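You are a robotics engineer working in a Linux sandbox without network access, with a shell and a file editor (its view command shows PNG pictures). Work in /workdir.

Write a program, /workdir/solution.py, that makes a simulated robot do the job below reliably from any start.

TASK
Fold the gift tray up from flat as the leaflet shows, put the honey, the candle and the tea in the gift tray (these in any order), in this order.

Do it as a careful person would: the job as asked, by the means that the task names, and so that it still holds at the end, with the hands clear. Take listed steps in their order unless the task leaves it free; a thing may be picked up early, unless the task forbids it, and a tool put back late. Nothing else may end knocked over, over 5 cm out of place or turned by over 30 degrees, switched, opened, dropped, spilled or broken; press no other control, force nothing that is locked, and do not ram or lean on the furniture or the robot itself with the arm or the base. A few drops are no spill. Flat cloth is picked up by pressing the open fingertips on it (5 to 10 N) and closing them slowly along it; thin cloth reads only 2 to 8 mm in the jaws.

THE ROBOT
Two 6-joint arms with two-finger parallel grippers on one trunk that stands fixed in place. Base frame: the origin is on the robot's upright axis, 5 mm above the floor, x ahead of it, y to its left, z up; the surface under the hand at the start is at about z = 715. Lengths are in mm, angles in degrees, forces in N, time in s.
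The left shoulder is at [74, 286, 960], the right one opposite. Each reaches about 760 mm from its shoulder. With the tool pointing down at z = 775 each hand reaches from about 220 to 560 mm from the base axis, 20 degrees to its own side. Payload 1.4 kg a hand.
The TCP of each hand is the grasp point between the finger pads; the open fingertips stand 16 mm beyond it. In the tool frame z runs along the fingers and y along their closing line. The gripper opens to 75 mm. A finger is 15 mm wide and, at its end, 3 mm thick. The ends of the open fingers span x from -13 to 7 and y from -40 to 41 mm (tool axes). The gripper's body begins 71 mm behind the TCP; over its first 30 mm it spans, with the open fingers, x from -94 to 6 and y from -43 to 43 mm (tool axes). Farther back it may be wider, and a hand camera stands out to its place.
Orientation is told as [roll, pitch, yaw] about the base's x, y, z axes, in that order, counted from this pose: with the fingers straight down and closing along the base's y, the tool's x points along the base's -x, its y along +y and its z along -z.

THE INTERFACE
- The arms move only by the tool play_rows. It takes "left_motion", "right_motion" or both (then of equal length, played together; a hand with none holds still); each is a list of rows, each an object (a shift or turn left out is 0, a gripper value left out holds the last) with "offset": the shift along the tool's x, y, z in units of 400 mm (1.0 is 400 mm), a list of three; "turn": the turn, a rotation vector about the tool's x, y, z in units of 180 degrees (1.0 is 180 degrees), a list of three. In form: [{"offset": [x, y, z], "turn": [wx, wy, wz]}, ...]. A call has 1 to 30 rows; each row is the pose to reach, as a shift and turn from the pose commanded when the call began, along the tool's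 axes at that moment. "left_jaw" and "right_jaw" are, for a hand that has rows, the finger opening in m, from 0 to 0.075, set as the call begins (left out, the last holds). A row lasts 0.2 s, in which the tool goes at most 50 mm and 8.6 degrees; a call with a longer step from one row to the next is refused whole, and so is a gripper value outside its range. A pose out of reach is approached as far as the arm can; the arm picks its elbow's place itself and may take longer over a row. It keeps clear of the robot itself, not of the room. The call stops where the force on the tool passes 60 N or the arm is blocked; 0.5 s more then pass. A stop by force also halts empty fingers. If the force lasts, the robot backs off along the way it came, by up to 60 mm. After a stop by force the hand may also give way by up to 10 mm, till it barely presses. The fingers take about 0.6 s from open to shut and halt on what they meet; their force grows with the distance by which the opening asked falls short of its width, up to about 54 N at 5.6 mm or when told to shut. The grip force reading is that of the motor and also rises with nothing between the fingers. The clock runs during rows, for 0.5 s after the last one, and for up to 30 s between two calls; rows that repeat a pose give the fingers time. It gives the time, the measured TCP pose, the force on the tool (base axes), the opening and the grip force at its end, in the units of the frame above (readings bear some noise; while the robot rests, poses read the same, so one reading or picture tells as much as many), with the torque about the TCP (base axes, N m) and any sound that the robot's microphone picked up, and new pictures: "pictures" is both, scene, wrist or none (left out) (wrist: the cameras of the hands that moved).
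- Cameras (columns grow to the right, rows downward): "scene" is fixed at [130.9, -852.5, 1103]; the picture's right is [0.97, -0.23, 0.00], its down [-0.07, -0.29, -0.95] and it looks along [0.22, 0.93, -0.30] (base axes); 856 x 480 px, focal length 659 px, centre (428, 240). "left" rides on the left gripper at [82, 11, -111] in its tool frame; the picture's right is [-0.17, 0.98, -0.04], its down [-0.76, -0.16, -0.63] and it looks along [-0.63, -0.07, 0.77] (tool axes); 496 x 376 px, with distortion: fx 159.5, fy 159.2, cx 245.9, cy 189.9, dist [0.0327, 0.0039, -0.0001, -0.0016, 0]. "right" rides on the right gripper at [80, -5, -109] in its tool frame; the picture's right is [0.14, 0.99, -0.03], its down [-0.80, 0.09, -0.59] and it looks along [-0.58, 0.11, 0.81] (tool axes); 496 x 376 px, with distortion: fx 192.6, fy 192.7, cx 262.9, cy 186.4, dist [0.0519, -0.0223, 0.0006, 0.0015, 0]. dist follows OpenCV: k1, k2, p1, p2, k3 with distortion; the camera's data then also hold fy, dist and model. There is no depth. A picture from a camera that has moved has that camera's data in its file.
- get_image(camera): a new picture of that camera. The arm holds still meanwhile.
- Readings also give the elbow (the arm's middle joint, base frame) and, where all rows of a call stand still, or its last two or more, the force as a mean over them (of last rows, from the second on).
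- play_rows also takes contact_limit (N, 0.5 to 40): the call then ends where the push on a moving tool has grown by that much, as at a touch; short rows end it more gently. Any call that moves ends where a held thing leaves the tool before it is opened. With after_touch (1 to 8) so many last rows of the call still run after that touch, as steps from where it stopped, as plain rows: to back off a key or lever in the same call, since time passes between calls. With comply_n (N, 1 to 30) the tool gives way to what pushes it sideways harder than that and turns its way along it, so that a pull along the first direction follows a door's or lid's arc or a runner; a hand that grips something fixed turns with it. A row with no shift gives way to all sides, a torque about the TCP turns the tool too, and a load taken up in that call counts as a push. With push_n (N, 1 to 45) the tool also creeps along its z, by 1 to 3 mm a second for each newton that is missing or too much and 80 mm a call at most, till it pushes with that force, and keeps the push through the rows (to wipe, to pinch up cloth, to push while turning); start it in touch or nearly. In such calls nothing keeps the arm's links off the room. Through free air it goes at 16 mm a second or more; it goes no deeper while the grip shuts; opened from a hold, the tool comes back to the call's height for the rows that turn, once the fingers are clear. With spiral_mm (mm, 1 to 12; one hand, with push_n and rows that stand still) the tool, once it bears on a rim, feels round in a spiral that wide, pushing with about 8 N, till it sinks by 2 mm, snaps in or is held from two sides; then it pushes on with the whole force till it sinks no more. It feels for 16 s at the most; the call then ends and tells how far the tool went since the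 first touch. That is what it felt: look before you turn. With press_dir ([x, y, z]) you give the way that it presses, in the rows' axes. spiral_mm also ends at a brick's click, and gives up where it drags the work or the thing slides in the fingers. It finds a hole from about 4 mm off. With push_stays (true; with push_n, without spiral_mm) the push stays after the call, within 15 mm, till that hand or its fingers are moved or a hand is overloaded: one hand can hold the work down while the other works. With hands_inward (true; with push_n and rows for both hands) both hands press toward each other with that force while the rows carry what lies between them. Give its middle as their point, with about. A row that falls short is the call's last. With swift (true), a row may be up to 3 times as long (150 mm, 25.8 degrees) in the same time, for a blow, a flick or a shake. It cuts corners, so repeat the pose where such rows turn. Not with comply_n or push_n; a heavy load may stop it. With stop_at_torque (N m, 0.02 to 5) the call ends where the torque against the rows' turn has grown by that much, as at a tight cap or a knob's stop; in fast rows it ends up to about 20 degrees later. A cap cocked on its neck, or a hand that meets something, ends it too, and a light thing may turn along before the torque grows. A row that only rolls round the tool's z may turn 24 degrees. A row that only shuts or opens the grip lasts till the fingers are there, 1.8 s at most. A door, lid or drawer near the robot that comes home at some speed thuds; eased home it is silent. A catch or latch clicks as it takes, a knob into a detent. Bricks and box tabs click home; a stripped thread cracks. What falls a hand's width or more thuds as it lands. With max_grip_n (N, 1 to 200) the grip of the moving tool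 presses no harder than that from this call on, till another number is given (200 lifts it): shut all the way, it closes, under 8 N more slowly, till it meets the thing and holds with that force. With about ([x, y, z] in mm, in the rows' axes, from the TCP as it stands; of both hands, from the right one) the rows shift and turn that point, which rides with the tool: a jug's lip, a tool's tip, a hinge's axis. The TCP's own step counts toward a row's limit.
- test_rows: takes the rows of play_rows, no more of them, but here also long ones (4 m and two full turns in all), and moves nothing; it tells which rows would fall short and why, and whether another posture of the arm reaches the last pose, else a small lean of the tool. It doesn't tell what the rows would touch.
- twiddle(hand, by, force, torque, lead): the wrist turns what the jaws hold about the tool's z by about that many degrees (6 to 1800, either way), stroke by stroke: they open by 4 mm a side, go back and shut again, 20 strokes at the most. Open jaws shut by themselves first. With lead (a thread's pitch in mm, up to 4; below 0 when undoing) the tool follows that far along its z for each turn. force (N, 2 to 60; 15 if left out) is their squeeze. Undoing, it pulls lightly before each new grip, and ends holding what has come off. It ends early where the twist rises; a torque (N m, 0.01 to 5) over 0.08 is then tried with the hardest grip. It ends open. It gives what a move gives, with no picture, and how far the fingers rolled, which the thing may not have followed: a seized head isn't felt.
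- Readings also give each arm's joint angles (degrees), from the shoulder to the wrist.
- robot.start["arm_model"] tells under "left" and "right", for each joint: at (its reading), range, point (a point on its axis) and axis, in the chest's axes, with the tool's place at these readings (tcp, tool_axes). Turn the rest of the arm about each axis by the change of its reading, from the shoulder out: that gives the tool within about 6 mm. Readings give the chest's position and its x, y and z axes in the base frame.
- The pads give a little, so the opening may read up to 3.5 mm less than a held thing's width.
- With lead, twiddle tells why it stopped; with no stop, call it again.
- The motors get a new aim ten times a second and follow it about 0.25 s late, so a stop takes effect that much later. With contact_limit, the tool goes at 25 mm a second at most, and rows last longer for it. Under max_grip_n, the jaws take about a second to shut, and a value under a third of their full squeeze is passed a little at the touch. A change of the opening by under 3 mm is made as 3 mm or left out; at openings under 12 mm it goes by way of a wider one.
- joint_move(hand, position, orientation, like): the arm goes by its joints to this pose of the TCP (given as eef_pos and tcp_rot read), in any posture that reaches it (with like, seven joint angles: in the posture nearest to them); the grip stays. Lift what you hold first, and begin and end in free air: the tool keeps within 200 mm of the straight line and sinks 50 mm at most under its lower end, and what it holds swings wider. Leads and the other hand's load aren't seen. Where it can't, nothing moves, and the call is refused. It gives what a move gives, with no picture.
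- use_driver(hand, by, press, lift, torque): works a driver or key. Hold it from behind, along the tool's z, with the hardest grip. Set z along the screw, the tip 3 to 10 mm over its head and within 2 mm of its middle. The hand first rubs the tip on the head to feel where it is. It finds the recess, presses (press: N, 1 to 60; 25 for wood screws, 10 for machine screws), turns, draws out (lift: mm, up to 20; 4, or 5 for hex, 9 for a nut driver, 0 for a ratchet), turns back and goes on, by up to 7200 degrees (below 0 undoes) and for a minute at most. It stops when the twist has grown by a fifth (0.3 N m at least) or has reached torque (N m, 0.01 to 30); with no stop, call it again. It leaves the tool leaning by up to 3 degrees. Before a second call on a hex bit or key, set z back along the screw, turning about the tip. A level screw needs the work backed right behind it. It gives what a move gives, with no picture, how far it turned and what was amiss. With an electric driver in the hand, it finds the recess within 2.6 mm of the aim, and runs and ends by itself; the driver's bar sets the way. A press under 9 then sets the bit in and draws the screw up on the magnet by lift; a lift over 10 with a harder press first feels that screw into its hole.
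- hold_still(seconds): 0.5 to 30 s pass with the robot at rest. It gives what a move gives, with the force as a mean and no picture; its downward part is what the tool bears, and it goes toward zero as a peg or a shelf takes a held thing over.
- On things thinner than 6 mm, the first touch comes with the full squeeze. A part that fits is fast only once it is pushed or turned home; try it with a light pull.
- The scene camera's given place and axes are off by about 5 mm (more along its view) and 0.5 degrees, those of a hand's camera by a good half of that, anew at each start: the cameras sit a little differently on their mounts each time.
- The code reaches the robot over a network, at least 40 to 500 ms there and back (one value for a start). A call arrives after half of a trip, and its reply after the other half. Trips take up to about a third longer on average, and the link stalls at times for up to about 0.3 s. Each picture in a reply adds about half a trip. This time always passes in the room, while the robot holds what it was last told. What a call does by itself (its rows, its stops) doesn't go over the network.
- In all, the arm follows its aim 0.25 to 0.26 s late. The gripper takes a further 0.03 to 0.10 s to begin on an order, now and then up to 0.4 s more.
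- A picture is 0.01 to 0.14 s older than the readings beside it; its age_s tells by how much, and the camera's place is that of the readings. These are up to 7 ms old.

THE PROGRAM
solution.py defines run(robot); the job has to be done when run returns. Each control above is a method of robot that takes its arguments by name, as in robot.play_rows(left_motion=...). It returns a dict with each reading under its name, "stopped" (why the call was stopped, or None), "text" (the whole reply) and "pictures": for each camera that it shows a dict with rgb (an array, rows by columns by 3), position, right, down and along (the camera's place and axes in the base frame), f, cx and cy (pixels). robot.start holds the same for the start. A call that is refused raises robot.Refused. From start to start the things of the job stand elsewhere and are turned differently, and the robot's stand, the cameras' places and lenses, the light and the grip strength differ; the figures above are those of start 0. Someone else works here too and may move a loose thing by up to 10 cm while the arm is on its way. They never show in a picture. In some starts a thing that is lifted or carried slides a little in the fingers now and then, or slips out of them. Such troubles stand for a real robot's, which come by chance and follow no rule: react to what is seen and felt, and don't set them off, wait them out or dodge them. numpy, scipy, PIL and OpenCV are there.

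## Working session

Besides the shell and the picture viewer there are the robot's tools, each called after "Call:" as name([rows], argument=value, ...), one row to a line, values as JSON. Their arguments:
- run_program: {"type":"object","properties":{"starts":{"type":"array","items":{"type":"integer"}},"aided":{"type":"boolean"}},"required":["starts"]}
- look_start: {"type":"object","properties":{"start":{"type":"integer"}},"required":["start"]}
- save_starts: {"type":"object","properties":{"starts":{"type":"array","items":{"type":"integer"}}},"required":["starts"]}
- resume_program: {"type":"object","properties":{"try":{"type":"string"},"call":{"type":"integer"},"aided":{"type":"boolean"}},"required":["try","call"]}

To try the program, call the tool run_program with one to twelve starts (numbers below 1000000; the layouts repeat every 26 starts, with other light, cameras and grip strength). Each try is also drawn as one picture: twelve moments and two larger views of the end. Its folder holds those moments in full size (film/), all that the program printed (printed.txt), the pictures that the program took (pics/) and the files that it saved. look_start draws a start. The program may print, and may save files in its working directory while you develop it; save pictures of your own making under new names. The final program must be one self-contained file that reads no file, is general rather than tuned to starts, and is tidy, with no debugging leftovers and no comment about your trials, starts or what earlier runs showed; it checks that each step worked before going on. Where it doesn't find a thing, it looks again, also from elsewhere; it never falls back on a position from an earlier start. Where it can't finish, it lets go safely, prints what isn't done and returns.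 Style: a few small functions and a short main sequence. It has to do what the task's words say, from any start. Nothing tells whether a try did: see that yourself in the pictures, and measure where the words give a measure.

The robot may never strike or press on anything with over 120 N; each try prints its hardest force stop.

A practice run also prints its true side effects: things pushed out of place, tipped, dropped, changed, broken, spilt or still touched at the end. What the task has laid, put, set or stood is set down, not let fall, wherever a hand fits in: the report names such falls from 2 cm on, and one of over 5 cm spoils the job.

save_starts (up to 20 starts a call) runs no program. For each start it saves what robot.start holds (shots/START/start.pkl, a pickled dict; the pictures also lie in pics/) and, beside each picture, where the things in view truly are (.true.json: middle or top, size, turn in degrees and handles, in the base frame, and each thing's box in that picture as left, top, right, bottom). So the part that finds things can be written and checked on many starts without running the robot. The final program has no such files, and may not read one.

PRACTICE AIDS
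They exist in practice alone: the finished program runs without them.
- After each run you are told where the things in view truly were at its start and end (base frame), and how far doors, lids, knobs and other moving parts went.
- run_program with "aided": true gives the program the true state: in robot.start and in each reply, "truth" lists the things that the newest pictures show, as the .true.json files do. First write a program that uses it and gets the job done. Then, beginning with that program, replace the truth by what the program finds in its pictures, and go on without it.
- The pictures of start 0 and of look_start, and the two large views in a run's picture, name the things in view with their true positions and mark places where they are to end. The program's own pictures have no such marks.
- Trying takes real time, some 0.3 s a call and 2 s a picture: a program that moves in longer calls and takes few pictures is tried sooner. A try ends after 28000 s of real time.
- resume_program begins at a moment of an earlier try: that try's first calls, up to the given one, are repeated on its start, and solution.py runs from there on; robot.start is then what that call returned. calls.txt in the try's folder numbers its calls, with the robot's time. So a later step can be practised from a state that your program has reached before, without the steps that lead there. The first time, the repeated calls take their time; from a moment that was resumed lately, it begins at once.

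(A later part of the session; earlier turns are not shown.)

```bash
cd /workdir && cat src/7_fold.py src/3_model.py
```

```text
# ---------------------------------------------------------------- folding

def make(bench, arm, stroke):
    """Go to a stroke's start, look at the tray from there and make the stroke."""
    planned = bench.tray.T
    bench.release(arm)
    bench.travel(arm, stroke(bench.tray)[0])
    track(bench, arm)
    if steps(planned, bench.tray.T, 22, 7) > 1:
        raise Setback("the tray has moved")
    keys = stroke(bench.tray)
    arm.follow(keys)
    for _ in range(3):
        if arm.width > 1 and not keys[-1].width:  # the card clings to a pad: set it down again
            arm.follow(keys[-5:])


def perform(bench, plan, worked=None):
    """Carry out a plan, the other hand holding the tray or at rest, and look at the result."""
    if ease(plan) < 0:
        raise Setback("there is no room for the hands")
    _, arm, stroke = plan[-1]
    other = bench.other(arm)
    if len(plan) == 1:
        bench.park(other)
    elif not other.bears_on(plan[0][2](bench.tray)[-1].T):
        bench.park(arm)
        make(bench, other, plan[0][2])
    make(bench, arm, stroke)
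    (track if stroke.func is nudge_stroke else inspect)(bench, arm, worked)


def centre(bench):
    """Move the tray to where both arms reach it best."""
    for route in islice(routes(bench), 4):
        if awkwardness(route[-1]) < awkwardness(bench.tray.T) - 0.6:
            plan = plan_move(bench, route, bench.tray)
            if ease(plan) > 0.2:
                return perform(bench, plan)


def plan_room(bench, planner, now):
    """A move of the tray after which a plan comes out with more ease than now, or None."""
    best, choice = max(0, now + 0.15), None
    for route in islice(routes(bench), 80 if now < 0 else 10):
        score = ease(planner(bench.tray.moved(route[-1])))
        if score > best:
            move = plan_move(bench, route, bench.tray)
            if ease(move) > 0:
                best, choice = score, move
        if best > 0.55:
            break
    return choice


def work(bench, planner, name):
    """Work on a panel, moving the tray first if the hands lack room."""
    planner = partial(planner, bench, name)
    plan = planner(bench.tray)
    move = plan_room(bench, planner, ease(plan)) if ease(plan) < 0.25 else None
    if move:
        perform(bench, move)
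        plan = planner(bench.tray)
    perform(bench, plan, name)


def repeat(bench, step, done, tries, what):
    """Do step until done() tells that it has worked."""
    for _ in range(tries):
        if done():
            return
        try:
            bench.recover()
            step()
        except (Setback, bench.robot.Refused) as trouble:
            print("Trying again to %s: %s" % (what, trouble))
    if not done():
        raise GivenUp(what)


def fold(bench, planner, name, least, tries):
    repeat(bench, partial(work, bench, planner, name), lambda: bench.tray.angles[name] >= least, tries, "fold the " + name)


def close_end(bench, outer):
    """Lift an end flap, or roll it over if it is lifted; it is shut once its tabs have clicked and it stays upright."""
    clicks = sum(arm.clicks for arm in bench.arms)
    try:
        lifted = bench.tray.rim(family(outer))[:, 2].max() > bench.tray.T[2, 3] + 17
        work(bench, plan_end if lifted else plan_nudge, outer)
    finally:
        bench.tabs[outer] += sum(arm.clicks for arm in bench.arms) - clicks
    if abs(bench.tray.angles[outer] - 90) > 10:
        bench.tabs[outer] = 0
    if bench.tabs[outer] >= 2:
        bench.tray = bench.tray.bent({name: 90 for name in PANELS if name.startswith(outer.split()[0])})


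def fold_tray(bench):
    """As the leaflet shows: the long walls up, their ears in, each end flap up, over and down into its slots."""
    for wall in sorted(WALLS, key=lambda wall: -ease(plan_wall(bench, wall, bench.tray))):
        fold(bench, plan_wall, wall, 77, 10)
        with suppress(Setback):
            centre(bench)
    for ear in (name for name in PANELS if "ear" in name):
        fold(bench, plan_ear, ear, 68, 5)
    for end in ENDS:
        outer = end + " outer"
        repeat(bench, partial(close_end, bench, outer), lambda: bench.tabs[outer] >= 2, 8, "close the %s end" % end)
    bench.tray = bench.tray.bent(dict.fromkeys(PANELS, 90))


# ---------------------------------------------------------------- the things

def crease(angle, reach, z=0):
    """A hinge's frame: y along the crease, the panel lying towards -x."""
    return pose(turn=(0, 0, angle)) @ pose((-reach, 0, z))


class Panel:
    """A piece of the blank: the panel it hangs on, its hinge, its outline and which of its edges are cut."""

    def __init__(self, parent, hinge, outline, cuts):
        self.parent, self.hinge = parent, hinge
        self.corners = np.array([(x, y, z) for x, y in outline for z in (-1.5, 1.5)])
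        self.cuts = []
        for i in cuts:
            face = self.corners[2 * i:2 * i + 4]
            normal = np.cross(face[2] - face[0], UP)
            self.cuts.append((face, normal * np.sign(normal @ (face[0] - self.corners.mean(0)))))


def blank():
    """The panels round the base; the tray's x points to the back wall and its y to the left end."""
    def strip(length, near, far):
        return [(0, near), (-length, far), (-length, -far), (0, -near)]

    ear = np.array([(0, 51.8), (-38, 48.8), (-63.4, 35.5), (-63.4, 5), (0, 2)])
    panels = {wall: Panel(None, crease(angle, 66.5, 1.5), strip(53.5, 100, 100), [1]) for wall, angle in zip(WALLS, (0, 180))}
    for end, s in ENDS.items():
        panels[end + " front ear"] = Panel("front wall", crease(-90 * s, 100), ear * (1, -s), [0, 1, 2])
        panels[end + " back ear"] = Panel("back wall", crease(90 * s, 100), ear * (1, s), [0, 1, 2])
        panels[end + " outer"] = Panel(None, crease(-90 * s, 103.3, 1.5), strip(53, 67.5, 67.5), [0, 2])
        panels[end + " top"] = Panel(end + " outer", crease(0, 53), strip(6.9, 64, 64), [])
        panels[end + " inner"] = Panel(end + " top", crease(0, 6.9), strip(52.2, 64, 61.5), [0, 1, 2])
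    return panels


WALLS = ("front wall", "back wall")
ENDS = {"left": 1, "right": -1}
PANELS = blank()
BASE = np.array(list(product((-66.5, 66.5), (-103.3, 103.3), (3,))))
SLOT = np.array(list(product((21, 49), (95, 99.5), (3,))))
HALF_HEART = np.array([(x, y, 3) for x, y in [(13.5, 0), (18.1, 5.4), (20.3, 10), (20.4, 16), (16.5, 23.7),
                                              (11.6, 26.9), (5.9, 27.9), (-2, 25.3), (-10.4, 18.4), (-28.3, 0)]])


def family(name):
    """A panel and all that hang on it."""
    return [name] + [m for n, panel in PANELS.items() if panel.parent == name for m in family(n)]


class Solid:
    """A box about the origin of T; radius rounds it out sideways, so that a thin one is a cylinder."""

    def __init__(self, T, half, radius=0):
        self.T, self.half, self.radius = T, np.array(half, float), radius

    def moved(self, T):
        return Solid(T, self.half, self.radius)

    def footing(self):
        """The level frame under its middle; its y axis is level however it lies."""
        return pose((*self.T[:2, 3], self.corners()[:, 2].min()), (0, 0, bearing(self.T[:3, 1]) - 90))

    def postures(self, footing):
        """The ways it may lie there, upright first."""
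        turned = [self.moved(pose(turn=turn)) for turn in ((0, 0, 0), (0, 90, 0))]
        turned += [] if self.radius else [Solid(np.eye(4), self.half[[0, 2, 1]])]
        return [solid.moved(footing @ inv(solid.footing()) @ solid.T) for solid in turned]

    def gap(self, balls):
        def outside(d):
            return norm(np.maximum(d, 0), axis=1) + np.minimum(d.max(1), 0)

        d = np.abs((balls[:, :3] - self.T[:3, 3]) @ self.T[:3, :3]) - self.half
        return (outside(np.c_[outside(d[:, :2]) - self.radius, d[:, 2]]) - balls[:, 3]).min()

    def corners(self):
        angles = np.arange(9, 360, 18)
        ring = np.c_[cos(angles), sin(angles), 0 * angles]
        ring = ring * self.radius + np.sign(ring) * self.half
        return apply(self.T, np.vstack([ring + UP * self.half, ring - UP * self.half]))


def box_round(T, points):
    return Solid(T @ pose((points.min(0) + points.max(0)) / 2), np.ptp(points, axis=0) / 2)


TRUNK = Solid(pose((-14, 0, 812)), (186, 425, 33))


class Tray:
    """The pose of the base and the angle of each crease. facing tells which way round the printed heart lies."""

    def __init__(self, T, angles=None, facing=1):
        self.T, self.angles, self.facing = T, angles or dict.fromkeys(PANELS, 0.0), facing

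    def moved(self, T):
        return Tray(T, dict(self.angles), self.facing)

    def bent(self, angles):
        return Tray(self.T, {**self.angles, **angles}, self.facing)

    def standing(self):
        return [wall for wall in WALLS if self.angles[wall] > 62]

    def hinge(self, name):
        return self.frame(PANELS[name].parent) @ PANELS[name].hinge

    def frame(self, name):
        return self.T if name is None else self.hinge(name) @ pose(turn=(0, self.angles[name], 0))

    def rim(self, names=PANELS):
        """Points along the edges of the named panels."""
        return np.vstack([apply(self.frame(n), np.vstack(np.linspace(PANELS[n].corners[:-2:2], PANELS[n].corners[2::2], 9)))
                          for n in names])

    def solids(self, skip=(), above=8):
        frames = [(self.frame(name), panel.corners) for name, panel in PANELS.items() if name not in skip]
        return [box_round(T, P) for T, P in frames if apply(T, P)[:, 2].max() > self.T[2, 3] + above]

    def shapes(self, eye):
        """(convex patch, how red it is) as seen from eye, from the lowest to the highest."""
        shapes = [(BASE, 1)] + [(HALF_HEART * (self.facing, s, 1), 0) for s in (1, -1)]
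        shapes += [(SLOT * (a, b, 1), 0.3) for a, b in product((1, -1), repeat=2)]
        shapes = [(apply(self.T, P), value) for P, value in shapes]
        frames = [(self.frame(name), panel) for name, panel in PANELS.items()]
        for T, panel in sorted(frames, key=lambda f: apply(f[0], f[1].corners)[:, 2].max()):
            shapes.append((apply(T, panel.corners), 1))
            seen_from = (eye - T[:3, 3]) @ T[:3, :3]
            shapes += [(apply(T, face), 0) for face, normal in panel.cuts if normal @ (seen_from - face[0]) > 0]
        return shapes
```

```bash
cd /workdir && cat src/1_geometry.py src/2_arm.py src/5_bench.py
```

```text
"""Fold the gift tray up from flat, then stand the honey, the candle and the tea in it.

Lengths are in mm, angles in degrees and forces in N. A pose is a 4 x 4 matrix in the base frame.
"""
from contextlib import suppress
from functools import partial
from itertools import islice, product

import cv2
import numpy as np
from numpy.linalg import inv, norm
from scipy.optimize import least_squares
from scipy.spatial.distance import cdist
from scipy.spatial.transform import Rotation


class Setback(Exception):
    """A step did not go as planned: look again and try it anew."""


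class GivenUp(Exception):
    """A step has failed too often."""


# ---------------------------------------------------------------- geometry

UP = np.array([0.0, 0.0, 1.0])
FINGERS_DOWN = np.diag([-1.0, 1.0, -1.0])


def sin(angle):
    return np.sin(np.radians(angle))


def cos(angle):
    return np.cos(np.radians(angle))


def bearing(v):
    return np.degrees(np.arctan2(v[1], v[0]))


def pose(shift=(0, 0, 0), turn=(0, 0, 0)):
    """The pose with this origin and this rotation vector."""
    T = np.eye(4)
    T[:3, :3], T[:3, 3] = cv2.Rodrigues(np.radians(np.array(turn, float)))[0], shift
    return T


def twist(x):
    return pose(x[:3], x[3:6])


def rotvec(T):
    return np.degrees(Rotation.from_matrix(T[:3, :3]).as_rotvec())


def apply(T, points):
    return np.asarray(points, float) @ T[:3, :3].T + T[:3, 3]


def raised(T, height):
    return pose((0, 0, height)) @ T


def distance(A, B):
    return norm(A[:3, 3] - B[:3, 3])


def blend(A, B, s):
    step = inv(A) @ B
    return A @ pose(s * step[:3, 3], s * rotvec(step))


def steps(A, B, mm, degrees):
    return max(1, int(np.ceil(max(distance(A, B) / mm, norm(rotvec(inv(A) @ B)) / degrees))))


def hand(tip, heading, lean=(0, 0)):
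    """Fingers down at tip, their sloping side towards heading, the wrist leaning by (x, y) degrees."""
    T = pose(tip, (-lean[1], lean[0], 0)) @ pose(turn=(0, 0, heading))
    T[:3, :3] = T[:3, :3] @ FINGERS_DOWN
    return T


# ---------------------------------------------------------------- the arms

JOINTS = [0, 1, 3, 4, 5, 6]
STIFFNESS = np.radians([80e3, 80e3, 80e3, 10e3, 10e3, 10e3])  # of the motors, N mm a degree
FLEX = np.array([0.12, 0.11, 0.09, 0.1, 0.37, 0.45]) / 1000  # beyond the motors, degrees a N mm
TIP = pose((1, 0, 16))
# Balls that fill a finger (x, z, radius) and the palm, wrist and camera (x, y, z, radius), from the fingertips.
FINGER = np.array([(4, -2, 2), (3, -14, 2.5), (3, -28, 3.3), (0, -42, 6), (-3, -56, 9), (-6, -70, 12), (-5, -2, 2),
                   (-15, -14, 2.5), (-26, -28, 3.3), (-36, -42, 5), (-50, -56, 6), (-70, -68, 7), (-88, -74, 7)])
PALM = np.array([(x, y, -92, 12) for x in (-85, -58, -32, -5) for y in (-31, 0, 31)]
                + [(-45, 0, z, 31) for z in (-130, -158, -186)] + [(50, 0, -118, 10), (95, 0, -132, 22)])


def forward(side, q):
    """The TCP's pose, the joints' axes and a point on each of them."""
    links = [((60, 300 * side, 960), (0, 0, -side)), ((20.1, 0, 0), (0, 1, 0)), ((0, 0, 264), (0, 1, 0)),
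             ((-60, 0, 245), (0, 1, 0)), ((0, 0, 74.4), (-side, 0, 0)), ((0, 0, 0), (0, 0, -side))]
    T, axes, points = np.eye(4), [], []
    for (offset, axis), angle in zip(links, q - np.array([0, 0, 0, 0, 90, 0])):
        T = T @ pose(offset, np.multiply(axis, angle))
        axes.append(T[:3, :3] @ axis)
        points.append(T[:3, 3])
    return T @ pose((44, 0, 166)), np.array(axes), np.array(points)


def inverse(side, T):
    """The joint angles for a pose of the TCP; out of reach, the elbow comes out straight."""
    wrist = apply(T, (-44, 0, -166)) - (60, 300 * side, 960)
    R = pose(turn=(0, 0, -bearing(wrist))) @ T
    pitch = bearing((R[2, 2], R[0, 2])) % 360
    r, z = norm(wrist[:2]) - 20.1 - 74.4 * sin(pitch), wrist[2] - 74.4 * cos(pitch)
    upper, fore = 264, np.hypot(60, 245)
    bend = np.degrees(np.arccos(np.clip((r * r + z * z - upper ** 2 - fore ** 2) / (2 * upper * fore), -1, 1)))
    shoulder = bearing((z, r)) - bearing((upper + fore * cos(bend), fore * sin(bend)))
    elbow = bend + bearing((245, 60))
    return np.array([-side * bearing(wrist), shoulder, elbow, pitch - shoulder - elbow,
                     90 + side * bearing((norm(R[1, :2]), R[1, 2])), -side * bearing((R[1, 1], R[1, 0]))])


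def fingers(width):
    x, z, r = FINGER.T
    return np.vstack([np.c_[x, side * (width / 2 + r), z, r] for side in (1, -1)])


class Key:
    """A pose on a stroke, with the opening there and the push (force, moment) that the fingertips exert.

    jaw is the opening asked for, if less than width. With rest=0 the move flows on into the next key.
    load is the item in the jaws, placed from the fingertips.
    """

    def __init__(self, T, width=0, push=(0, 0, 0), jaw=None, grip=200, rest=1, speed=60, exact=False, load=None):
        self.T, self.width, self.push, self.load = T, width, np.r_[push, 0.0, 0.0, 0.0][:6], load
        self.jaw, self.grip = width if jaw is None else jaw, grip
        self.rest, self.speed, self.exact = rest, speed, exact


class Arm:
    """One soft arm: takes true fingertip poses and allows for its joints' errors, sag and friction."""

    def __init__(self, robot, name):
        self.robot, self.name, self.side = robot, name, 1 if name == "left" else -1
        self.foot = pose((60, 300 * self.side, 920))
        self.limits = np.array(robot.start["arm_model"][name]["range"])[JOINTS]
        self.limits[2, 0] = 25
        self.error = np.zeros(18)  # of the joints' zeros, the foot's pose and the camera's pose
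        self.clicks, self.adrift = 0, True
        self.note(robot.start)
        self.take_up()
        self.mount = inv(self.reading @ TIP) @ camera_pose(robot.start["pictures"][name])

    def note(self, reply):
        turn = Rotation.from_euler("xyz", reply[self.name + "_tcp_rot"], degrees=True).as_rotvec()
        self.reading = pose(reply[self.name + "_eef_pos"], np.degrees(turn)) @ hand((0, 0, 0), 0)
        self.q = inverse(self.side, self.reading)
        self.width = reply[self.name + "_gripper_width"]
        self.clicks += reply.get("text", "").count("click")
        self.reply = reply

    def take_up(self):
        """Take the pose that is read for the one commanded."""
        self.sent, self.goal, self.motor = self.reading, self.q, self.q
        self.sense, self.trim, self.push = np.zeros(6), np.zeros(6), np.zeros(6)

    def anchor(self):
        """Command the pose that is read, so that later rows start from a known pose."""
        reply = self.robot.joint_move(hand=self.name, position=self.reply[self.name + "_eef_pos"],
                                      orientation=self.reply[self.name + "_tcp_rot"],
                                      like=self.reply[self.name + "_joint angles"])
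        self.take_up()
        self.note(reply)
        self.adrift = False

    def let_go(self, height):
        """Stop pushing, open a little and rise straight up to this height, from wherever a stop has left the hand."""
        for rise in (0, 1):
            self.anchor()
            with suppress(Setback):
                T = self.target()
                self.follow([Key(raised(T, rise * max(0, height - T[2, 3])), self.width + 16 * (1 - rise))])
        self.anchor()

    def torque(self, q, push, point=TIP):
        T, axes, points = forward(self.side, q)
        return np.cross(axes, (T @ point)[:3, 3] - points) @ push[:3] + axes @ push[3:]

    def sag(self, q):
        return FLEX * self.torque(q, np.array([0, 0, -15, 0, 0, 0]), pose((-35, 0, -130)))

    def stance(self, error):
        return self.foot @ twist(error[6:12]) @ inv(self.foot)

    def tip(self, q, error=None):
        """Where the fingertips truly are when the joints read q."""
        error = self.error if error is None else error
        return self.stance(error) @ forward(self.side, q + error[:6] + self.sag(q))[0] @ TIP

    def eye(self, q, error):
        return self.tip(q, error) @ self.mount @ twist(error[12:])

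    def posture(self, T):
        """The true joint angles with the fingertips at T."""
        return inverse(self.side, inv(self.stance(self.error)) @ T @ inv(TIP))

    def joints(self, T):
        q = self.posture(T) - self.error[:6]
        return q - self.sag(q)

    def strained(self, key):
        """Where the fingertips would go if nothing bore the key's push."""
        q = self.joints(key.T)
        return self.tip(q + self.torque(q, key.push) * (FLEX + 1 / STIFFNESS))

    def margin(self, T):
        q = self.posture(T) - self.error[:6]
        return min((q - self.limits[:, 0]).min(), (self.limits[:, 1] - q).min())

    def target(self):
        return self.tip(self.goal)

    def here(self):
        return self.tip(self.q - FLEX * self.torque(self.q, self.push))

    def bears_on(self, T):
        return self.push.any() and steps(self.target(), T, 15, 8) == 1

    def balls(self, T, width, load=None):
        """Balls that fill the fingers, palm, wrist, camera, wrist motor and forearm, in that order, and the load."""
        _, axes, points = forward(self.side, self.posture(T))
        body = np.vstack([fingers(width), PALM])
        body[:, :3] = apply(T, body[:, :3])
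        motor = [(*(points[4] + self.side * axes[4] * s), 31) for s in (40, 72)]
        forearm = [(*p, 38) for p in np.linspace(points[3], points[2], 6)]
        return np.vstack([body, motor, forearm] + [(*p, 0) for p in (apply(T, load.corners()) if load else [])])

    def command(self, q, push):
        """The TCP pose to ask for, so that the joints come to rest at q under this push."""
        torque = self.torque(q, push)
        motor = q + FLEX * torque
        self.sense = np.clip(self.sense + (motor - self.motor) / 0.1, -1, 1)
        self.goal, self.push, self.motor = q, push, motor
        points = forward(self.side, q)[2]
        friction = np.array([0.4, norm((points[4] - points[1])[:2]) / 300, 0.8, 0.7, 0.62, 0.62])
        aim = motor + self.sense * friction + self.trim + torque / STIFFNESS
        return forward(self.side, np.clip(aim, *(self.limits + (1, -1)).T))[0]

    def play(self, track, jaw=None, grip=None):
        """Go through a list of (joint angles, push), one row or more for each."""
        poses = [self.sent]
        for q, push in track:
            A, B = poses[-1], self.command(q, push)
            n = steps(A, B, 48, 8.3)
            poses += [blend(A, B, (i + 1) / n) for i in range(n)]
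        for i in range(1, len(poses), 30):
            shifts = inv(self.sent) @ np.array(poses[i:i + 30])
            call = {self.name + "_motion": [{"offset": (T[:3, 3] / 400).tolist(), "turn": (rotvec(T) / 180).tolist()}
                                            for T in shifts]}
            if jaw is not None:
                call.update({self.name + "_jaw": float(np.clip(jaw, 0, 75)) / 1000, "max_grip_n": grip})
            self.note(self.robot.play_rows(**call))
            self.sent = poses[i:i + 30][-1]
            if self.reply["stopped"] or "out of reach" in self.reply["text"]:
                self.take_up()
                self.adrift = True
                if "held thing" in self.reply["text"] and norm(track[-1][1][:3]) > 10:  # only card slid on a pad
                    return self.play(track[-1:] * len(track), jaw, grip)
                raise Setback(self.reply["stopped"] or "the %s arm fell short of a pose" % self.name)

    def follow(self, keys):
        """Move through the keys in straight lines."""
        track, T, push = [], self.target(), self.push
        for key in keys:
            n = steps(T, key.T, key.speed / 5, min(key.speed / 12, 7))
            for i in range(1, n + key.rest + 1):
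                share = min(1, i / min(3, n + key.rest))
                track.append((self.joints(blend(T, key.T, min(1, i / n))), push + share * (key.push - push)))
            T, push = key.T, key.push
            if key.rest:
                self.play(track, key.jaw, key.grip)
                track = []
            if key.exact:
                self.settle()

    def settle(self):
        """Work off what friction has left between the goal and the reading."""
        for _ in range(3):
            if distance(self.here(), self.target()) > 1.2:
                miss = self.motor - self.q
                short = miss * self.sense > 0
                self.trim = np.clip(self.trim + np.where(short, miss, 0), -1, 1)
                self.sense = np.where(~short & (np.abs(miss) > 0.1), 0.8 * np.sign(miss), self.sense)
                self.play([(self.goal, self.push)] * 2)


# ---------------------------------------------------------------- the workplace

CUBE = np.array(list(product((1, -1), repeat=3)))


def rest_pose(arm):
    return hand((290, 345 * arm.side, 930), 0)


def towards_foot(arm, T, lean):
    """A lean of the wrist towards the arm's own foot, which lengthens the reach."""
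    way = (arm.foot - T)[:2, 3]
    return lean * way / norm(way)


class Bench:
    """The robot and what it knows of the things on the table."""

    def __init__(self, robot):
        self.robot = robot
        self.arms = [Arm(robot, name) for name in ENDS]
        self.tray, self.things = Tray(pose((380, 0, 720))), {}
        self.tabs = {end + " outer": 0 for end in ENDS}  # how many have clicked into their slots
        self.astray = {}  # items that are no longer where they were last seen
        self.brink = None  # an upright plane behind which there surely is table

    def other(self, arm):
        return self.arms[arm is self.arms[0]]

    def clearance(self, arm, keys, tray, skip, rival):
        """How safely the arm passes these keys: 0 is barely, 1 is with ease. skip names what it may touch."""
        aims = [(arm.strained(key), key.width) for key in keys if key.push.any()]
        score = min([arm.margin(key.T) for key in keys] + [arm.margin(T) + 5 for T, _ in aims]) / 8
        if score < 0:
            return score - 5
        B = np.vstack([arm.balls(key.T, key.width, key.load) for key in keys])
        A = np.vstack([B] + [arm.balls(*aim) for aim in aims])
        scores = [1, score, (TRUNK.gap(A) - 10) / 20, ((B[:, 2] - B[:, 3])[B[:, 3] > 4].min() - tray.T[2, 3]) / 8,
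                  ((cdist(A[:, :3], rival[:, :3]) - A[:, 3:] - rival[:, 3]).min() - 10) / 20]
        scores += [(thing.gap(B) - 2) / 15 for name, thing in self.things.items() if name not in skip]
        self.why = scores + [min([9] + [(panel.gap(B) + 3) / 8 for panel in tray.solids(skip)])]
        return min(self.why)

    def choose(self, options, tray, skip=(), rival=None):
        """The best of (cost, arm, stroke) as (clearance, arm, stroke); a stroke gives the keys for a tray.

        The other arm is taken to be at rest unless rival gives its balls.
        """
        best, choice = -np.inf, None
        resting = {self.other(arm): arm.balls(rest_pose(arm), 0) for arm in self.arms}
        for cost, arm, stroke in sorted(options, key=lambda option: option[0]):
            if 1 - cost <= best:
                break
            clearance = self.clearance(arm, stroke(tray), tray, skip, resting[arm] if rival is None else rival)
            if clearance - cost - (clearance < 0) > best:
                best, choice = clearance - cost - (clearance < 0), (clearance, arm, stroke)
        return choice

    def travel(self, arm, key, skip=()):
        """Go to the key by the joints, by a higher way if the straight one is tight."""
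        def track(*stops):
            path = []
            for a, b in zip(stops, stops[1:]):
                n = 1 + int(np.abs((b - a) / (3.5, 3.5, 4, 4, 4, 6)).max())
                path += list(np.linspace(a, b, n + 1)[1:])
            return path[:-1] + [end + share * (([start] + path)[-2] - end) for share in (0.4, 0.1, 0, 0)]

        def higher(q, angle):
            return np.clip(q + (0, -angle, 0, angle, 0, 0), arm.limits[:, 0] + 5, arm.limits[:, 1] - 5)

        def ease(path):
            return self.clearance(arm, [Key(arm.tip(q), key.width, load=key.load) for q in path], self.tray, skip, rival)

        start, end, other = arm.goal, arm.joints(key.T), self.other(arm)
        rival, home = other.balls(other.target(), other.width), arm.joints(rest_pose(arm))
        routes = [track(start, end)] + [track(start, higher(start, a), *via, higher(end, a), end)
                                        for via in ([], [home]) for a in (8, 16, 26)]
        enough = min(0.8, ease([start, end]) - 0.1)
        route = next((r for r in routes if ease(r) >= enough), None) or max(routes, key=ease)
        arm.trim = np.zeros(6)
        arm.play([(q, np.zeros(6)) for q in route], key.jaw, key.grip)

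    def release(self, arm):
        """Take the hand off the tray if it is holding it down."""
        if arm.push.any():
            arm.follow([Key(arm.target()), Key(raised(arm.target(), 90), speed=100)])

    def park(self, arm):
        self.release(arm)
        if steps(arm.target(), rest_pose(arm), 20, 10) > 1:
            self.travel(arm, Key(rest_pose(arm)))

    def recover(self):
        """After a stop: let go, rise clear and take up a known pose again."""
        for arm in self.arms:
            if arm.adrift:
                arm.let_go(self.tray.T[2, 3] + 110)

    def view(self, camera, picture=None, near=None, load=None):
        """What a camera sees now (or saw in picture), with the hands and their load masked."""
        picture = picture or self.robot.get_image(camera=camera)["pictures"][camera]
        T, covers = camera_pose(picture), []
        for arm in self.arms:
            B = arm.balls(arm.here(), arm.width, load if arm.name == camera else None)
            P = B[:, None, :3] + (1.1 * B[:, None, 3:] + 1.5) * (CUBE @ arm.here()[:3, :3].T)
            parts = np.split(P, (13, 26, 38, 41, 43, 45, 51))
            if arm.name == camera:
                T = arm.eye(arm.q, arm.error)
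                del parts[4]
            covers += [np.vstack(part) for part in parts if len(part)]
        return View(picture, T, covers, self.tops(near))

    def tops(self, near=None):
        """Where the table is to be expected: round the tray, or round the item near."""
        if near:
            return [Solid(pose((*near.T[:2, 3], self.tray.T[2, 3])), (0, 0, 0), 130).corners()]
        return [Solid(self.tray.T, (140, 290, 0)).corners()]

    def tray_evidence(self, view):
        bodies = [thing.corners() for thing in self.things.values()]
        return Evidence(view, view.red, bodies, bodies, ramp(blur(view.yellow + view.green, 3), 0.5, 0.7))

    def hover(self, arm, point, height, heading=0, lean=(0, 0)):
        """Bring the arm's camera over a point, as nearly as it can at this height, heading and lean."""
        def stroke(turn, tilt, extra, _):
            T = hand(point, heading + turn, lean + towards_foot(arm, pose(point), tilt))
            return [Key(raised(pose((*towards_foot(arm, T, 2.5 * tilt), 0)) @ T, height + extra))]

        other = self.other(arm)
        options = [(abs(turn) / 150 + tilt / 80 + extra / 250, arm, partial(stroke, turn, tilt, extra))
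                   for turn, tilt, extra in product((0, 25, -25, 50, -50), (0, 10, 20, 30, 45), (0, 40, 90))]
        self.release(arm)
        clearance, _, best = self.choose(options, self.tray, (), other.balls(other.target(), other.width))
        if clearance < 0:
            raise Setback("there is no room for the %s hand to look" % arm.name)
        self.travel(arm, best(self.tray)[0])
```

```bash
cd /workdir && cat src/5_look.py src/debug.py src/state.py mk.sh lg.sh; ls; ls tries 2>/dev/null | tail -20
```

```text
# ---------------------------------------------------------------- looking

# Where the left hand looks at the blank from, to learn its errors: x, y, height, heading and lean; the right one mirrors it.
STATIONS = [(0, 150, 190, 0, 0, 0), (-20, 230, 150, 50, 0, 10), (40, 110, 115, 0, -15, 25), (-30, 140, 115, -45, 0, -15),
            (-20, 110, 115, -90, 25, 0), (30, 50, 115, -90, -30, 10), (20, 60, 110, -10, 0, 0)]
ERROR_SPREAD = np.r_[[3] * 6, 3, 3, 3, 1, 1, 1, 2.5, 2.5, 6, 0.4, 0.4, 0.4]
ROUGH = (40, 40, 25, 5, 5, 15)
JAR, CARTON = Solid(np.eye(4), (0, 0, 33), 23), Solid(np.eye(4), (27.5, 20, 37.5))


def sight_blank(bench, view, reach, swivel):
    """The flat blank as this view alone places it, or None."""
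    evidence = bench.tray_evidence(view)
    tray = fit_tray(evidence, seek_tray(evidence, bench.tray, reach, swivel), ROUGH, {}, (8, 4, 2))
    tray = best_tray(evidence, [Tray(tray.T, facing=facing) for facing in (1, -1)], 2)
    tray = fit_tray(evidence, tray, ROUGH, {}, (1,))
    fits = tray_misfit(evidence, tray) < 0.06 and view.shows(tray.rim()).mean() > 0.2
    return tray if fits else None


def calibrate(bench, sights):
    """Solve for both arms' errors and the blank's pose from (arm, joints, view, blank as seen)."""
    def errors(x, arm):
        return x[:18] if arm is bench.arms[0] else x[18:36]

    def placed(x):
        return pose(x[36:39], (0, 0, x[39]))

    def miss(x):
        misses = [view.pixels(apply(inv(arm.eye(q, errors(x, arm))) @ placed(x), P)) - uv for arm, q, view, P, uv in marks]
        return np.r_[x[:36] * 2 / np.tile(ERROR_SPREAD, 2), np.vstack(misses).ravel()]

    marks, rim = [], Tray(np.eye(4)).rim()[::9]
    for arm, q, view, seen in sights:
        P = rim[view.shows(apply(view.T @ seen, rim)) > 0.5]
        marks.append((arm, q, view, P, view.pixels(apply(seen, P))))
    guess = np.r_[bench.arms[0].error, bench.arms[1].error, bench.tray.T[:3, 3], bearing(bench.tray.T[:3, 0])]
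    result = least_squares(miss, guess, max_nfev=12)
    for arm in bench.arms:
        arm.error = errors(result.x, arm)
    bench.tray = bench.tray.moved(placed(result.x))
    for _, _, view, seen in sights:
        view.T = bench.tray.T @ inv(seen)
    return np.sqrt(np.mean(result.fun ** 2))


def find_blank(bench):
    """Find the blank and the leaflet roughly, from the first pictures or else from higher up."""
    for camera, spot in [("left", None), ("scene", None), ("right", None), ("left", 100), ("right", -100)]:
        if spot:
            arm = bench.arms[camera == "right"]
            bench.park(bench.other(arm))
            bench.hover(arm, (340, spot, 720), 220)
        view = bench.view(camera)
        tray = sight_blank(bench, view, 210, 60)
        if tray:
            bench.tray = tray.moved(level(tray.T))
            view.T = bench.tray.T @ inv(tray.T) @ view.T
            view.sort_colours(bench.tops())
            bench.things["leaflet"] = find_leaflet([view, bench.view("scene")], bench.tray)
            return
    raise Setback("the flat tray is not in sight")


def survey(bench):
    """Look at the blank from all stations: this gives the arms' errors and where everything stands."""
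    bench.things.clear()
    find_blank(bench)
    sights, facings = [], []
    for arm in bench.arms:
        bench.park(bench.other(arm))
        for x, y, height, heading, *lean in STATIONS:
            bench.hover(arm, bench.tray.T[:3, 3] + (x, y * arm.side, 0), height, heading * arm.side, np.multiply(lean, (1, arm.side)))
            view = bench.view(arm.name)
            tray = sight_blank(bench, view, 30, 0)
            if tray:
                sights.append((arm, arm.q, view, inv(view.T) @ tray.T))
                facings.append(tray.facing)
                calibrate(bench, sights)
        if sum(sight[0] is arm for sight in sights) < 4 or calibrate(bench, sights) > 3:
            raise Setback("the views of the flat tray do not agree")
    bench.tray.facing = 1 if sum(facings) > 0 else -1
    views = [sight[2] for sight in sights] + [bench.view("scene")]
    bench.things["leaflet"] = find_leaflet(views, bench.tray)
    for name, model in (("tea", CARTON), ("candle", JAR), ("honey", JAR)):
        bench.things[name] = search(bench, model, views, True)
    stout_first = sorted((bench.things["honey"], bench.things["candle"]), key=lambda item: item.half[2] / item.radius)
    bench.things["honey"], bench.things["candle"] = stout_first
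    ahead = level(bench.things["leaflet"].T)[:3, 0]
    on_table = np.vstack([bench.tray.rim()] + [thing.corners() for thing in bench.things.values()])
    bench.brink = np.r_[ahead, -(on_table @ ahead).min()]


def search(bench, model, views, new):
    """Find an item in these views, looking from more places as long as it is missing."""
    for x, y, heading in ((330, 330, 20), (330, -330, -20), (480, -280, 0), (480, 280, 0), (400, 0, 0), (400, 0, -50)):
        item = find_item(views, model, list(bench.things.values()), bench.tray, new)
        if item:
            return item
        arm = bench.arms[y < 0]
        bench.park(bench.other(arm))
        bench.hover(arm, np.array([x, y, bench.tray.T[2, 3]]), 200, heading)
        views.append(bench.view(arm.name))
    raise Setback("an item is not in sight")


def track(bench, arm, worked=None, load=None):
    """Refit the tray to what the hand's camera sees now; worked names a panel that has been moved."""
    evidence = bench.tray_evidence(bench.view(arm.name, load=load))
    for reach in (0, 30, 120):
        tray = seek_tray(evidence, bench.tray, reach, reach // 4)
        for _ in range(2 if worked else 0):
            tray = fit_tray(evidence, seek_creases(evidence, tray, worked), (15, 15, 1, 0.3, 0.3, 6), {}, (4,))
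        creases = {name: 8 if worked and name in family(worked) else 3 for name, angle in tray.angles.items() if angle % 90}
        tray = fit_tray(evidence, tray, (15, 15, 1.5, 0.5, 0.5, 6), creases, (4, 2, 1))
        if tray_misfit(evidence, tray) < 0.08 + 0.08 * bool(bench.astray and not load):
            bench.tray = tray.moved(level(tray.T)).bent({n: max(0, tray.angles[n]) for n in PANELS if "ear" not in n})
            return
    raise Setback("the tray does not look as expected")


def inspect(bench, arm, worked=None):
    """Look at the tray from straight above, over the panel that has been worked on."""
    tray = bench.tray
    spot = apply(inv(tray.T), tray.hinge(worked)[:3, 3]) * (0.5, 0.8, 0) if worked else (0, 30 * arm.side, 0)
    bench.hover(arm, apply(tray.T, spot), 130, bearing(tray.T[:3, 0]))
    track(bench, arm, worked)



LOG = open('log.txt', 'w'); OUT = print
def print(*a, **k): OUT(*a, **k, file=LOG, flush=True)
class Spy:
    def __init__(s, robot):
        s.robot = robot; s.start = robot.start; s.Refused = robot.Refused; s.n = 0; s.truth = {}; s.note(robot.start)
    def note(s, r):
        s.truth.update({t['name'].replace('gift tray ', ''): t for t in r.get('truth') or []}); s.last = r; s.time = r.get('time', getattr(s, 'time', 0))
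        for line in r.get('text', '').split('\n'):
            if not line.startswith(('time', 'left_', 'right_', 'chest', 'taken', 'left joints', 'right joints')): print('#%d TEXT' % s.n, line)
    def __getattr__(s, name):
        def call(**kw):
            s.n += 1; r = getattr(s.robot, name)(**kw); s.note(r); return r
        return call
def wrap(name, after=None, before=None, owner=None):
    f = getattr(owner, name) if owner else globals()[name]
    def g(*a, **k):
        x = before(*a, **k) if before else None; r = None
        try:
            r = f(*a, **k); return r
        finally:
            if after: after(r, x, *a, **k)
    setattr(owner, name, g) if owner else globals().__setitem__(name, g)
RECORD = []
def on_view(r, x, b, camera, picture=None, near=None, load=None):
    p = b.robot.last['pictures'][camera]; cv2.imwrite('v%04d.png' % b.robot.n, np.ascontiguousarray(p['rgb'][..., ::-1]))
    RECORD.append(dict(n=b.robot.n, camera=camera, picture={k: v for k, v in p.items() if k != 'rgb'}, state=freeze(b), truth=dict(b.robot.truth), load=load and vars(load), by=[f.name for f in traceback.extract_stack()[-6:] if f.name not in ('g', 'on_view')]))
def on_track(r, x, b, arm, worked=None, load=None):
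    T = b.robot.truth; RECORD[-1]['worked'] = worked
    if not T: return print('#%d track' % b.robot.n, P(b.tray.T), ' '.join('%s=%d' % (short(n), a) for n, a in b.tray.angles.items() if a))
    print('#%d track' % b.robot.n, tray_report(b.tray, T)); t = true_tray(T); t.T = GAUGE @ t.T
    if HELP and (distance(t.T, b.tray.T) > 10 or max(abs(t.angles[n] - b.tray.angles[n]) for n in PANELS if 'top' not in n and 'inner' not in n) > 12): print('#%d BAD' % b.robot.n); b.tray = t
def on_survey(r, x, b):
    T = b.robot.truth
    for a in b.arms: print('error', a.error)
    if T:
        print('#%d survey' % b.robot.n, tray_report(b.tray, T), b.tray.facing * true_tray(T).facing)
        GAUGE[:3, 3] = (b.tray.T - true_tray(T).T)[:3, 3]
        for n in GRIPS:
            if n in b.things: print('  ', item_report(b.things[n], T, n))
def on_refit(r, x, b, view, name):
    RECORD[-1]['item'] = name; print('#%d refit' % b.robot.n, name in b.things, item_report({**b.things, **b.astray}[name], b.robot.truth, name))
def on_round(r, x, b):
    for n in x: print('#%d found' % b.robot.n, n in b.things and item_report(b.things[n], b.robot.truth, n), n in b.things and b.things[n].T[2, 2])
def on_perform(b, plan, worked=None):
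    print('#%d t%d PLAN' % (b.robot.n, b.robot.time), ' + '.join('%.1f %s %s %s' % (c, a.name[0], s.func.__name__, [x for x in s.args if np.size(x) < 4]) for c, a, s in plan))
DATA = []
def on_play(r, x, arm, track, jaw=None, grip=None):
    DATA.append(dict(n=arm.robot.n, side=arm.side, q=arm.q, cmd=inverse(arm.side, arm.sent), goal=arm.goal, motor=arm.motor, push=arm.push, sense=arm.sense, F=arm.reply.get(arm.name + '_mean force', arm.reply[arm.name + '_force']), M=arm.reply[arm.name + '_torque'], J=arm.reply[arm.name + '_joint angles'], w=arm.width, tray=BENCH[0].tray.T))
    W = inv(BENCH[0].tray.T); p, g = (W @ arm.here())[:3, 3], (W @ arm.target())[:3, 3]; T = arm.robot.truth
    print('   .%d' % arm.robot.n, arm.name[0], p.round().astype(int), 'err', (p - g).round().astype(int), 'F', (W[:3, :3] @ arm.reply[arm.name + '_force']).round().astype(int), 'w', arm.width, 'g', arm.reply[arm.name + '_gripper_force'],
          P(true_tray(T).T) + (' z%d tilt%d ' % (dz, T['gift tray']['tilt']) if abs(dz := (GAUGE @ true_tray(T).T - BENCH[0].tray.T)[2, 3]) > 4 or T['gift tray']['tilt'] > 1 else ' ') + ' '.join('%s=%d' % (short(n), a) for n, a in true_tray(T).angles.items() if abs(a) > 1) + ''.join(' %s=%s' % (n[0].upper(), ','.join('%d' % round(v) for v in [*apply(W @ GAUGE, T[n]['centre']) - (0, 0, T[n]['size'][2] / 2), T[n]['tilt']])) for n in GRIPS if n in T and min(BENCH[0].tabs.values()) > 1) if 'gift tray' in T else '')
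STEPS = []
def on_step(b, *a):
    STEPS.append((a[-1], round(b.tray.angles.get(a[-1], 0) / 8)))
    if HELP and a[-1] != 'pack' and STEPS.count(STEPS[-1]) > 3 + 2 * ('outer' in a[-1]): raise RuntimeError('stuck')
    pickle.dump((freeze(b), b.robot.n, b.robot.truth), open('s%d.pkl' % b.robot.n, 'wb')); print('#%d t%d STEP' % (b.robot.n, b.robot.time), a[-1])
wrap('view', on_view, owner=Bench); wrap('track', on_track); wrap('survey', on_survey); wrap('refit', on_refit); wrap('perform', before=on_perform); wrap('play', on_play, owner=Arm)
wrap('work', before=on_step); wrap('pack_next', before=lambda b: on_step(b, 'pack')); wrap('round_up', on_round, lambda b: list(b.astray))
wrap('calibrate', lambda r, x, b, s: print('cal %d rms %.2f' % (len(s), r)))
BENCH = []; wrap('__init__', lambda r, x, b, robot: BENCH.append(b), owner=Bench)
main = run
def run(robot):
    spy = Spy(robot); t0 = time.process_time()
    try:
        if RESUME:
            d, spy.n, truth = pickle.load(open('/workdir/runs/%s.pkl' % RESUME, 'rb')); spy.truth = {**truth, **spy.truth}
            def init(b, robot):
                vars(b).update(vars(thaw(robot, d))); BENCH.append(b)
                for a in b.arms: a.note(robot.start)
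            Bench.__init__ = init
        experiment(Bench(spy)) if 'experiment' in globals() else main(spy)
    except Exception:
        print(traceback.format_exc())
    pickle.dump(RECORD, open('record.pkl', 'wb')); pickle.dump(DATA, open('data.pkl', 'wb')); print('END calls', spy.n, 'time', spy.time, 'cpu %d' % (time.process_time() - t0))
    OUT(''.join([l[:150].rstrip() + '\n' for l in open('log.txt') if l.startswith(('Trying', 'Done', 'Not done', 'END')) or 'BAD' in l or 'Error' in l][-8:]))

import pickle, traceback, time, copy
np.set_printoptions(precision=1, suppress=True, linewidth=220)
GAUGE = np.eye(4)
def freeze(b):
    b.gauge = GAUGE
    return copy.deepcopy(dict(arms=[{k: v for k, v in vars(a).items() if k not in ('robot', 'reply')} for a in b.arms], tray=vars(b.tray), things={n: vars(t) for n, t in b.things.items()}, astray={n: vars(t) for n, t in b.astray.items()},
                rest={k: v for k, v in vars(b).items() if k not in ('robot', 'arms', 'tray', 'things', 'astray')}))
def build(c, d):
    o = c.__new__(c); vars(o).update(copy.deepcopy(d)); return o
def thaw(robot, d):
    b = build(Bench, d['rest']); b.robot = robot; b.arms = [build(Arm, a) for a in d['arms']]; b.tray = build(Tray, d['tray']); b.things = {n: build(Solid, t) for n, t in d['things'].items()}
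    b.astray = {n: build(Solid, t) for n, t in d.get('astray', {}).items()}; vars(b).setdefault('tabs', {'left outer': 2 * (b.tray.angles['left outer'] > 80), 'right outer': 2 * (b.tray.angles['right outer'] > 80)})
    b.tray = b.tray.bent({n: 90 for n in PANELS if b.tabs.get(n.split()[0] + ' outer', 0) > 1})
    for a in b.arms: a.robot = robot
    GAUGE[:] = getattr(b, 'gauge', np.eye(4))
    return b
def true_tray(T):
    t = T['gift tray']; flip = t['yaw'] > 0
    sw = {'left': 'right', 'right': 'left', 'front': 'back', 'back': 'front'} if flip else {}
    sw.update(outer='outer wall', top='wall top', inner='inner wall')
    return Tray(pose(np.array(t['centre']) - [0, 0, 1.5], (0, 0, (t['yaw'] + 180) % 180 - 90)), {n: T.get(' '.join(sw.get(w, w) for w in n.split()), {'now': 0})['now'] for n in PANELS}, 1 - 2 * flip)
def true_item(T, n):
    t = T[n]; h = np.array(t['size']) / 2; F = pose(t['centre'], (0, 0, t['yaw']))
    return Solid(F, h) if n == 'tea' else Solid(F, (0, 0, h[2]), h[0])
def short(n): return ''.join(w[0] for w in n.split()).upper()
def P(T): return '(%d,%d,%d)' % (T[0, 3], T[1, 3], round(bearing(T[:3, 0])))
def tray_report(tray, T):
    t = true_tray(T); D = inv(GAUGE @ t.T) @ tray.T
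    return '%s d%s %.1f tilt%d ' % (P(t.T), D[:3, 3], bearing(D[:3, 0]), T['gift tray']['tilt']) + ' '.join('%s=%d%+d' % (short(n), a, round(tray.angles[n] - a)) for n, a in t.angles.items() if abs(a) > 1 or abs(tray.angles[n]) > 1)
def item_report(s, T, n):
    if n not in T: return '%s %s %s r%d' % (n, P(s.T), s.half * 2, s.radius)
    t = true_item(T, n)
    return '%s %s d%s size%s r%.1f yaw%d tilt%d' % (n, P(t.T), (s.T - GAUGE @ t.T)[:3, 3], 2 * (s.half - t.half), s.radius - t.radius, (bearing(s.T[:3, 0]) - bearing(t.T[:3, 0]) + 90) % 180 - 90 if n == 'tea' else 0, T[n]['tilt'])
# usage: mk.sh [HELP(0/1)] [RESUME] [experiment file] ; mk.sh final
cd /workdir
cat src/[1-9]_*.py > solution.py
[ "$1" = final ] && exit
printf '\n\nHELP = %s; RESUME = "%s"\n' "${1:-0}" "$2" >> solution.py
cat src/state.py src/debug.py $3 >> solution.py
python3 -c "import solution"
# usage: lg.sh run from to  (prints log lines between call numbers, dropping unchanged angles)
python3 - "$@" <<'P'
import sys,glob,re
f=sorted(glob.glob('/workdir/runs/%s*/log.txt'%sys.argv[1].replace('.','_start')))[0]; a,b=int(sys.argv[2]),int(sys.argv[3]); last={}; n=0
for l in open(f):
    l=l.rstrip(); m=re.match(r'\s*[.#](\d+)',l)
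    if m: n=int(m.group(1))
    if l.startswith('   .'):
        def r(m):
            k,v=m.groups(); same=last.get(k)==v; last[k]=v; return '' if same else m.group(0)
        l=re.sub(r' ([A-Z]+)=([-,\d]+)',r,l)
    elif ' track ' in l: l=re.sub(r' [A-Z]+=-?\d+[+-][0-3]\b','',l)
    if a<=n<=b: print(re.sub(r' +',' ',l).replace('[ ','[')[:190])
P
b4.py
b5.py
c1.py
c2.py
c3.py
c4.py
c5.py
c6.py
c7.py
c8.py
c9.out
c9.py
cal.pkl
d1.py
d2.py
d3.py
d4.py
d5.py
dev
ed.py
env.py
env2.py
exp.py
le.sh
lg.sh
log.txt
ls.sh
lw.sh
m1.png
m2.png
map1.txt
map2.txt
mk.sh
montage.py
old
pics
runs
shots
solution.py
src
start0
starts.pkl
tr.py
```

```bash
cd /workdir && ls runs | tail -15; ls runs/051_start1 | head -80 | tr '\n' ' '; grep -n "PLAN.*end_stroke" runs/042*/log.txt | cut -c1-170; sh lg.sh 051 319 337 | cut -c1-200
```

```text
040_start4
041_start4
042_start0
042_start1
042_start2
042_start3
043_start1
044_start1
045_start1
046_start1
047_start1
048_start1
049_start1
050_start1
051_start1
calls.txt data.pkl film film.png log.txt pics printed.txt record.pkl s125.pkl s144.pkl s161.pkl s192.pkl s211.pkl s233.pkl s254.pkl s274.pkl s305.pkl s350.pkl s382.pkl s412.pkl s472.pkl s505.pkl s565.pkl solution.py v0127.png v0144.png v0146.png v0161.png v0163.png v0177.png v0179.png v0192.png v0195.png v0204.png v0211.png v0216.png v0226.png v0233.png v0238.png v0247.png v0254.png v0259.png v0267.png v0274.png v0279.png v0289.png v0305.png v0310.png v0319.png v0350.png v0352.png v0382.png v0384.png v0412.png v0417.png v0430.png v0433.png v0442.png v0472.png v0474.png v0505.png v0510.png v0523.png v0526.png v0536.png v0565.png v0567.png v0598.png runs/042_start2/log.txt:358:#322 t671 PLAN 0.3 r hold_stroke [] + 0.9 l end_stroke ['left outer', 90, -20, 28]
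runs/042_start2/log.txt:432:#391 t789 PLAN 0.8 l hold_stroke [] + 0.8 r end_stroke ['right outer', -90, 0, 28]
runs/042_start2/log.txt:475:#431 t856 PLAN 0.8 l hold_stroke [] + 0.9 r end_stroke ['right outer', -90, 0, 28]
runs/042_start2/log.txt:506:#460 t903 PLAN 0.8 l hold_stroke [] + 1.0 r end_stroke ['right outer', -90, 0, 28]
runs/042_start2/log.txt:570:#520 t1005 PLAN 0.8 l hold_stroke [] + 1.0 r end_stroke ['right outer', -90, 0, 28]
runs/042_start2/log.txt:613:#561 t1074 PLAN 0.8 l hold_stroke [] + 1.0 r end_stroke ['right outer', -90, 0, 28]
runs/042_start2/log.txt:645:#591 t1123 PLAN 0.8 l hold_stroke [] + 1.0 r end_stroke ['right outer', -90, 0, 28]
runs/042_start3/log.txt:407:#362 t757 PLAN 1.0 r hold_stroke [] + 1.0 l end_stroke ['left outer', 90, 0, 42]
runs/042_start3/log.txt:568:#510 t994 PLAN 0.5 l hold_stroke [] + 0.3 r end_stroke ['right outer', -90, 0, 42]
#319 track (375,-7,-1) d[1.1 0.7 -0.1] 1.7 tilt0 LT=28-28 LI=0+31 RBE=77+5
 .320 l [0 225 86] err [0 1 -1] F [-2 1 1] w 0.0 g 41.7 (375,-7,-1)
 .321 l [-3 224 44] err [-3 0 -2] F [0 0 2] w 0.0 g 41.1 (375,-7,-1)
 .322 l [-1 224 3] err [-1 1 -2] F [1 1 1] w 0.0 g 41.8 (375,-7,-1)
 .323 l [-2 223 3] err [-2 -1 -2] F [4 1 -1] w 0.0 g 41.6 (375,-7,-1)
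 .324 l [-2 224 4] err [-2 0 -1] F [0 -1 -1] w 0.0 g 41.4 (375,-7,-1)
 .325 l [-2 223 5] err [-2 -1 -1] F [1 1 -2] w 0.0 g 41.3 (375,-7,-1)
 .326 l [-1 199 5] err [-1 -1 0] F [3 1 -2] w 0.0 g 42.1 (375,-7,-1)
 .327 l [-3 187 26] err [-3 1 -1] F [2 2 -2] w 0.0 g 41.7 (375,-7,-1) LO=4 LT=39 LI=3
 .328 l [-1 163 14] err [-1 0 2] F [1 3 1] w 0.0 g 40.8 (375,-7,-1) LO=8 LT=49 LI=5
 .329 l [-1 159 22] err [-1 4 -6] F [2 4 -3] w 0.0 g 41.7 (375,-7,-1) LO=18 LT=43 LI=3
 .330 l [-1 145 42] err [-1 4 -3] F [0 3 -1] w 0.0 g 41.6 (375,-7,-1) LO=43 LT=36 LI=1
 .331 l [-2 127 55] err [-2 3 0] F [-1 3 -1] w 0.0 g 41.6 (375,-7,-1) LBE=80 LO=65 LT=33
 .332 l [-1 109 61] err [-1 2 1] F [-4 3 1] w 0.0 g 41.7 (375,-7,-1) LFE=87 LBE=86 LO=81 RBE=76
 .333 l [-1 107 69] err [-1 4 1] F [-1 1 -2] w 0.0 g 40.6 (375,-7,-1) LO=80
 .334 l [-1 88 69] err [-1 5 2] F [-4 4 1] w 0.0 g 41.4 (375,-7,-1) LFE=99 LBE=98 LO=92 LT=39 LI=2
 .335 l [-1 97 64] err [-1 2 7] F [-2 0 4] w 65.0 g 0.1 (375,-7,-1) BW=74 LFE=105 LBE=105 LO=93 LT=53 LI=10
 .336 l [-1 93 53] err [-1 -2 14] F [-1 0 7] w 65.0 g 0.6 (375,-7,-1) BW=75 LFE=109 LBE=106 LT=48 LI=29 RBE=75
 .337 l [-1 84 51] err [-1 -4 28] F [-2 4 12] w 44.5 g 0.0 (376,-6,-1) LFE=110 LBE=104 LO=94 LT=35 LI=58
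```

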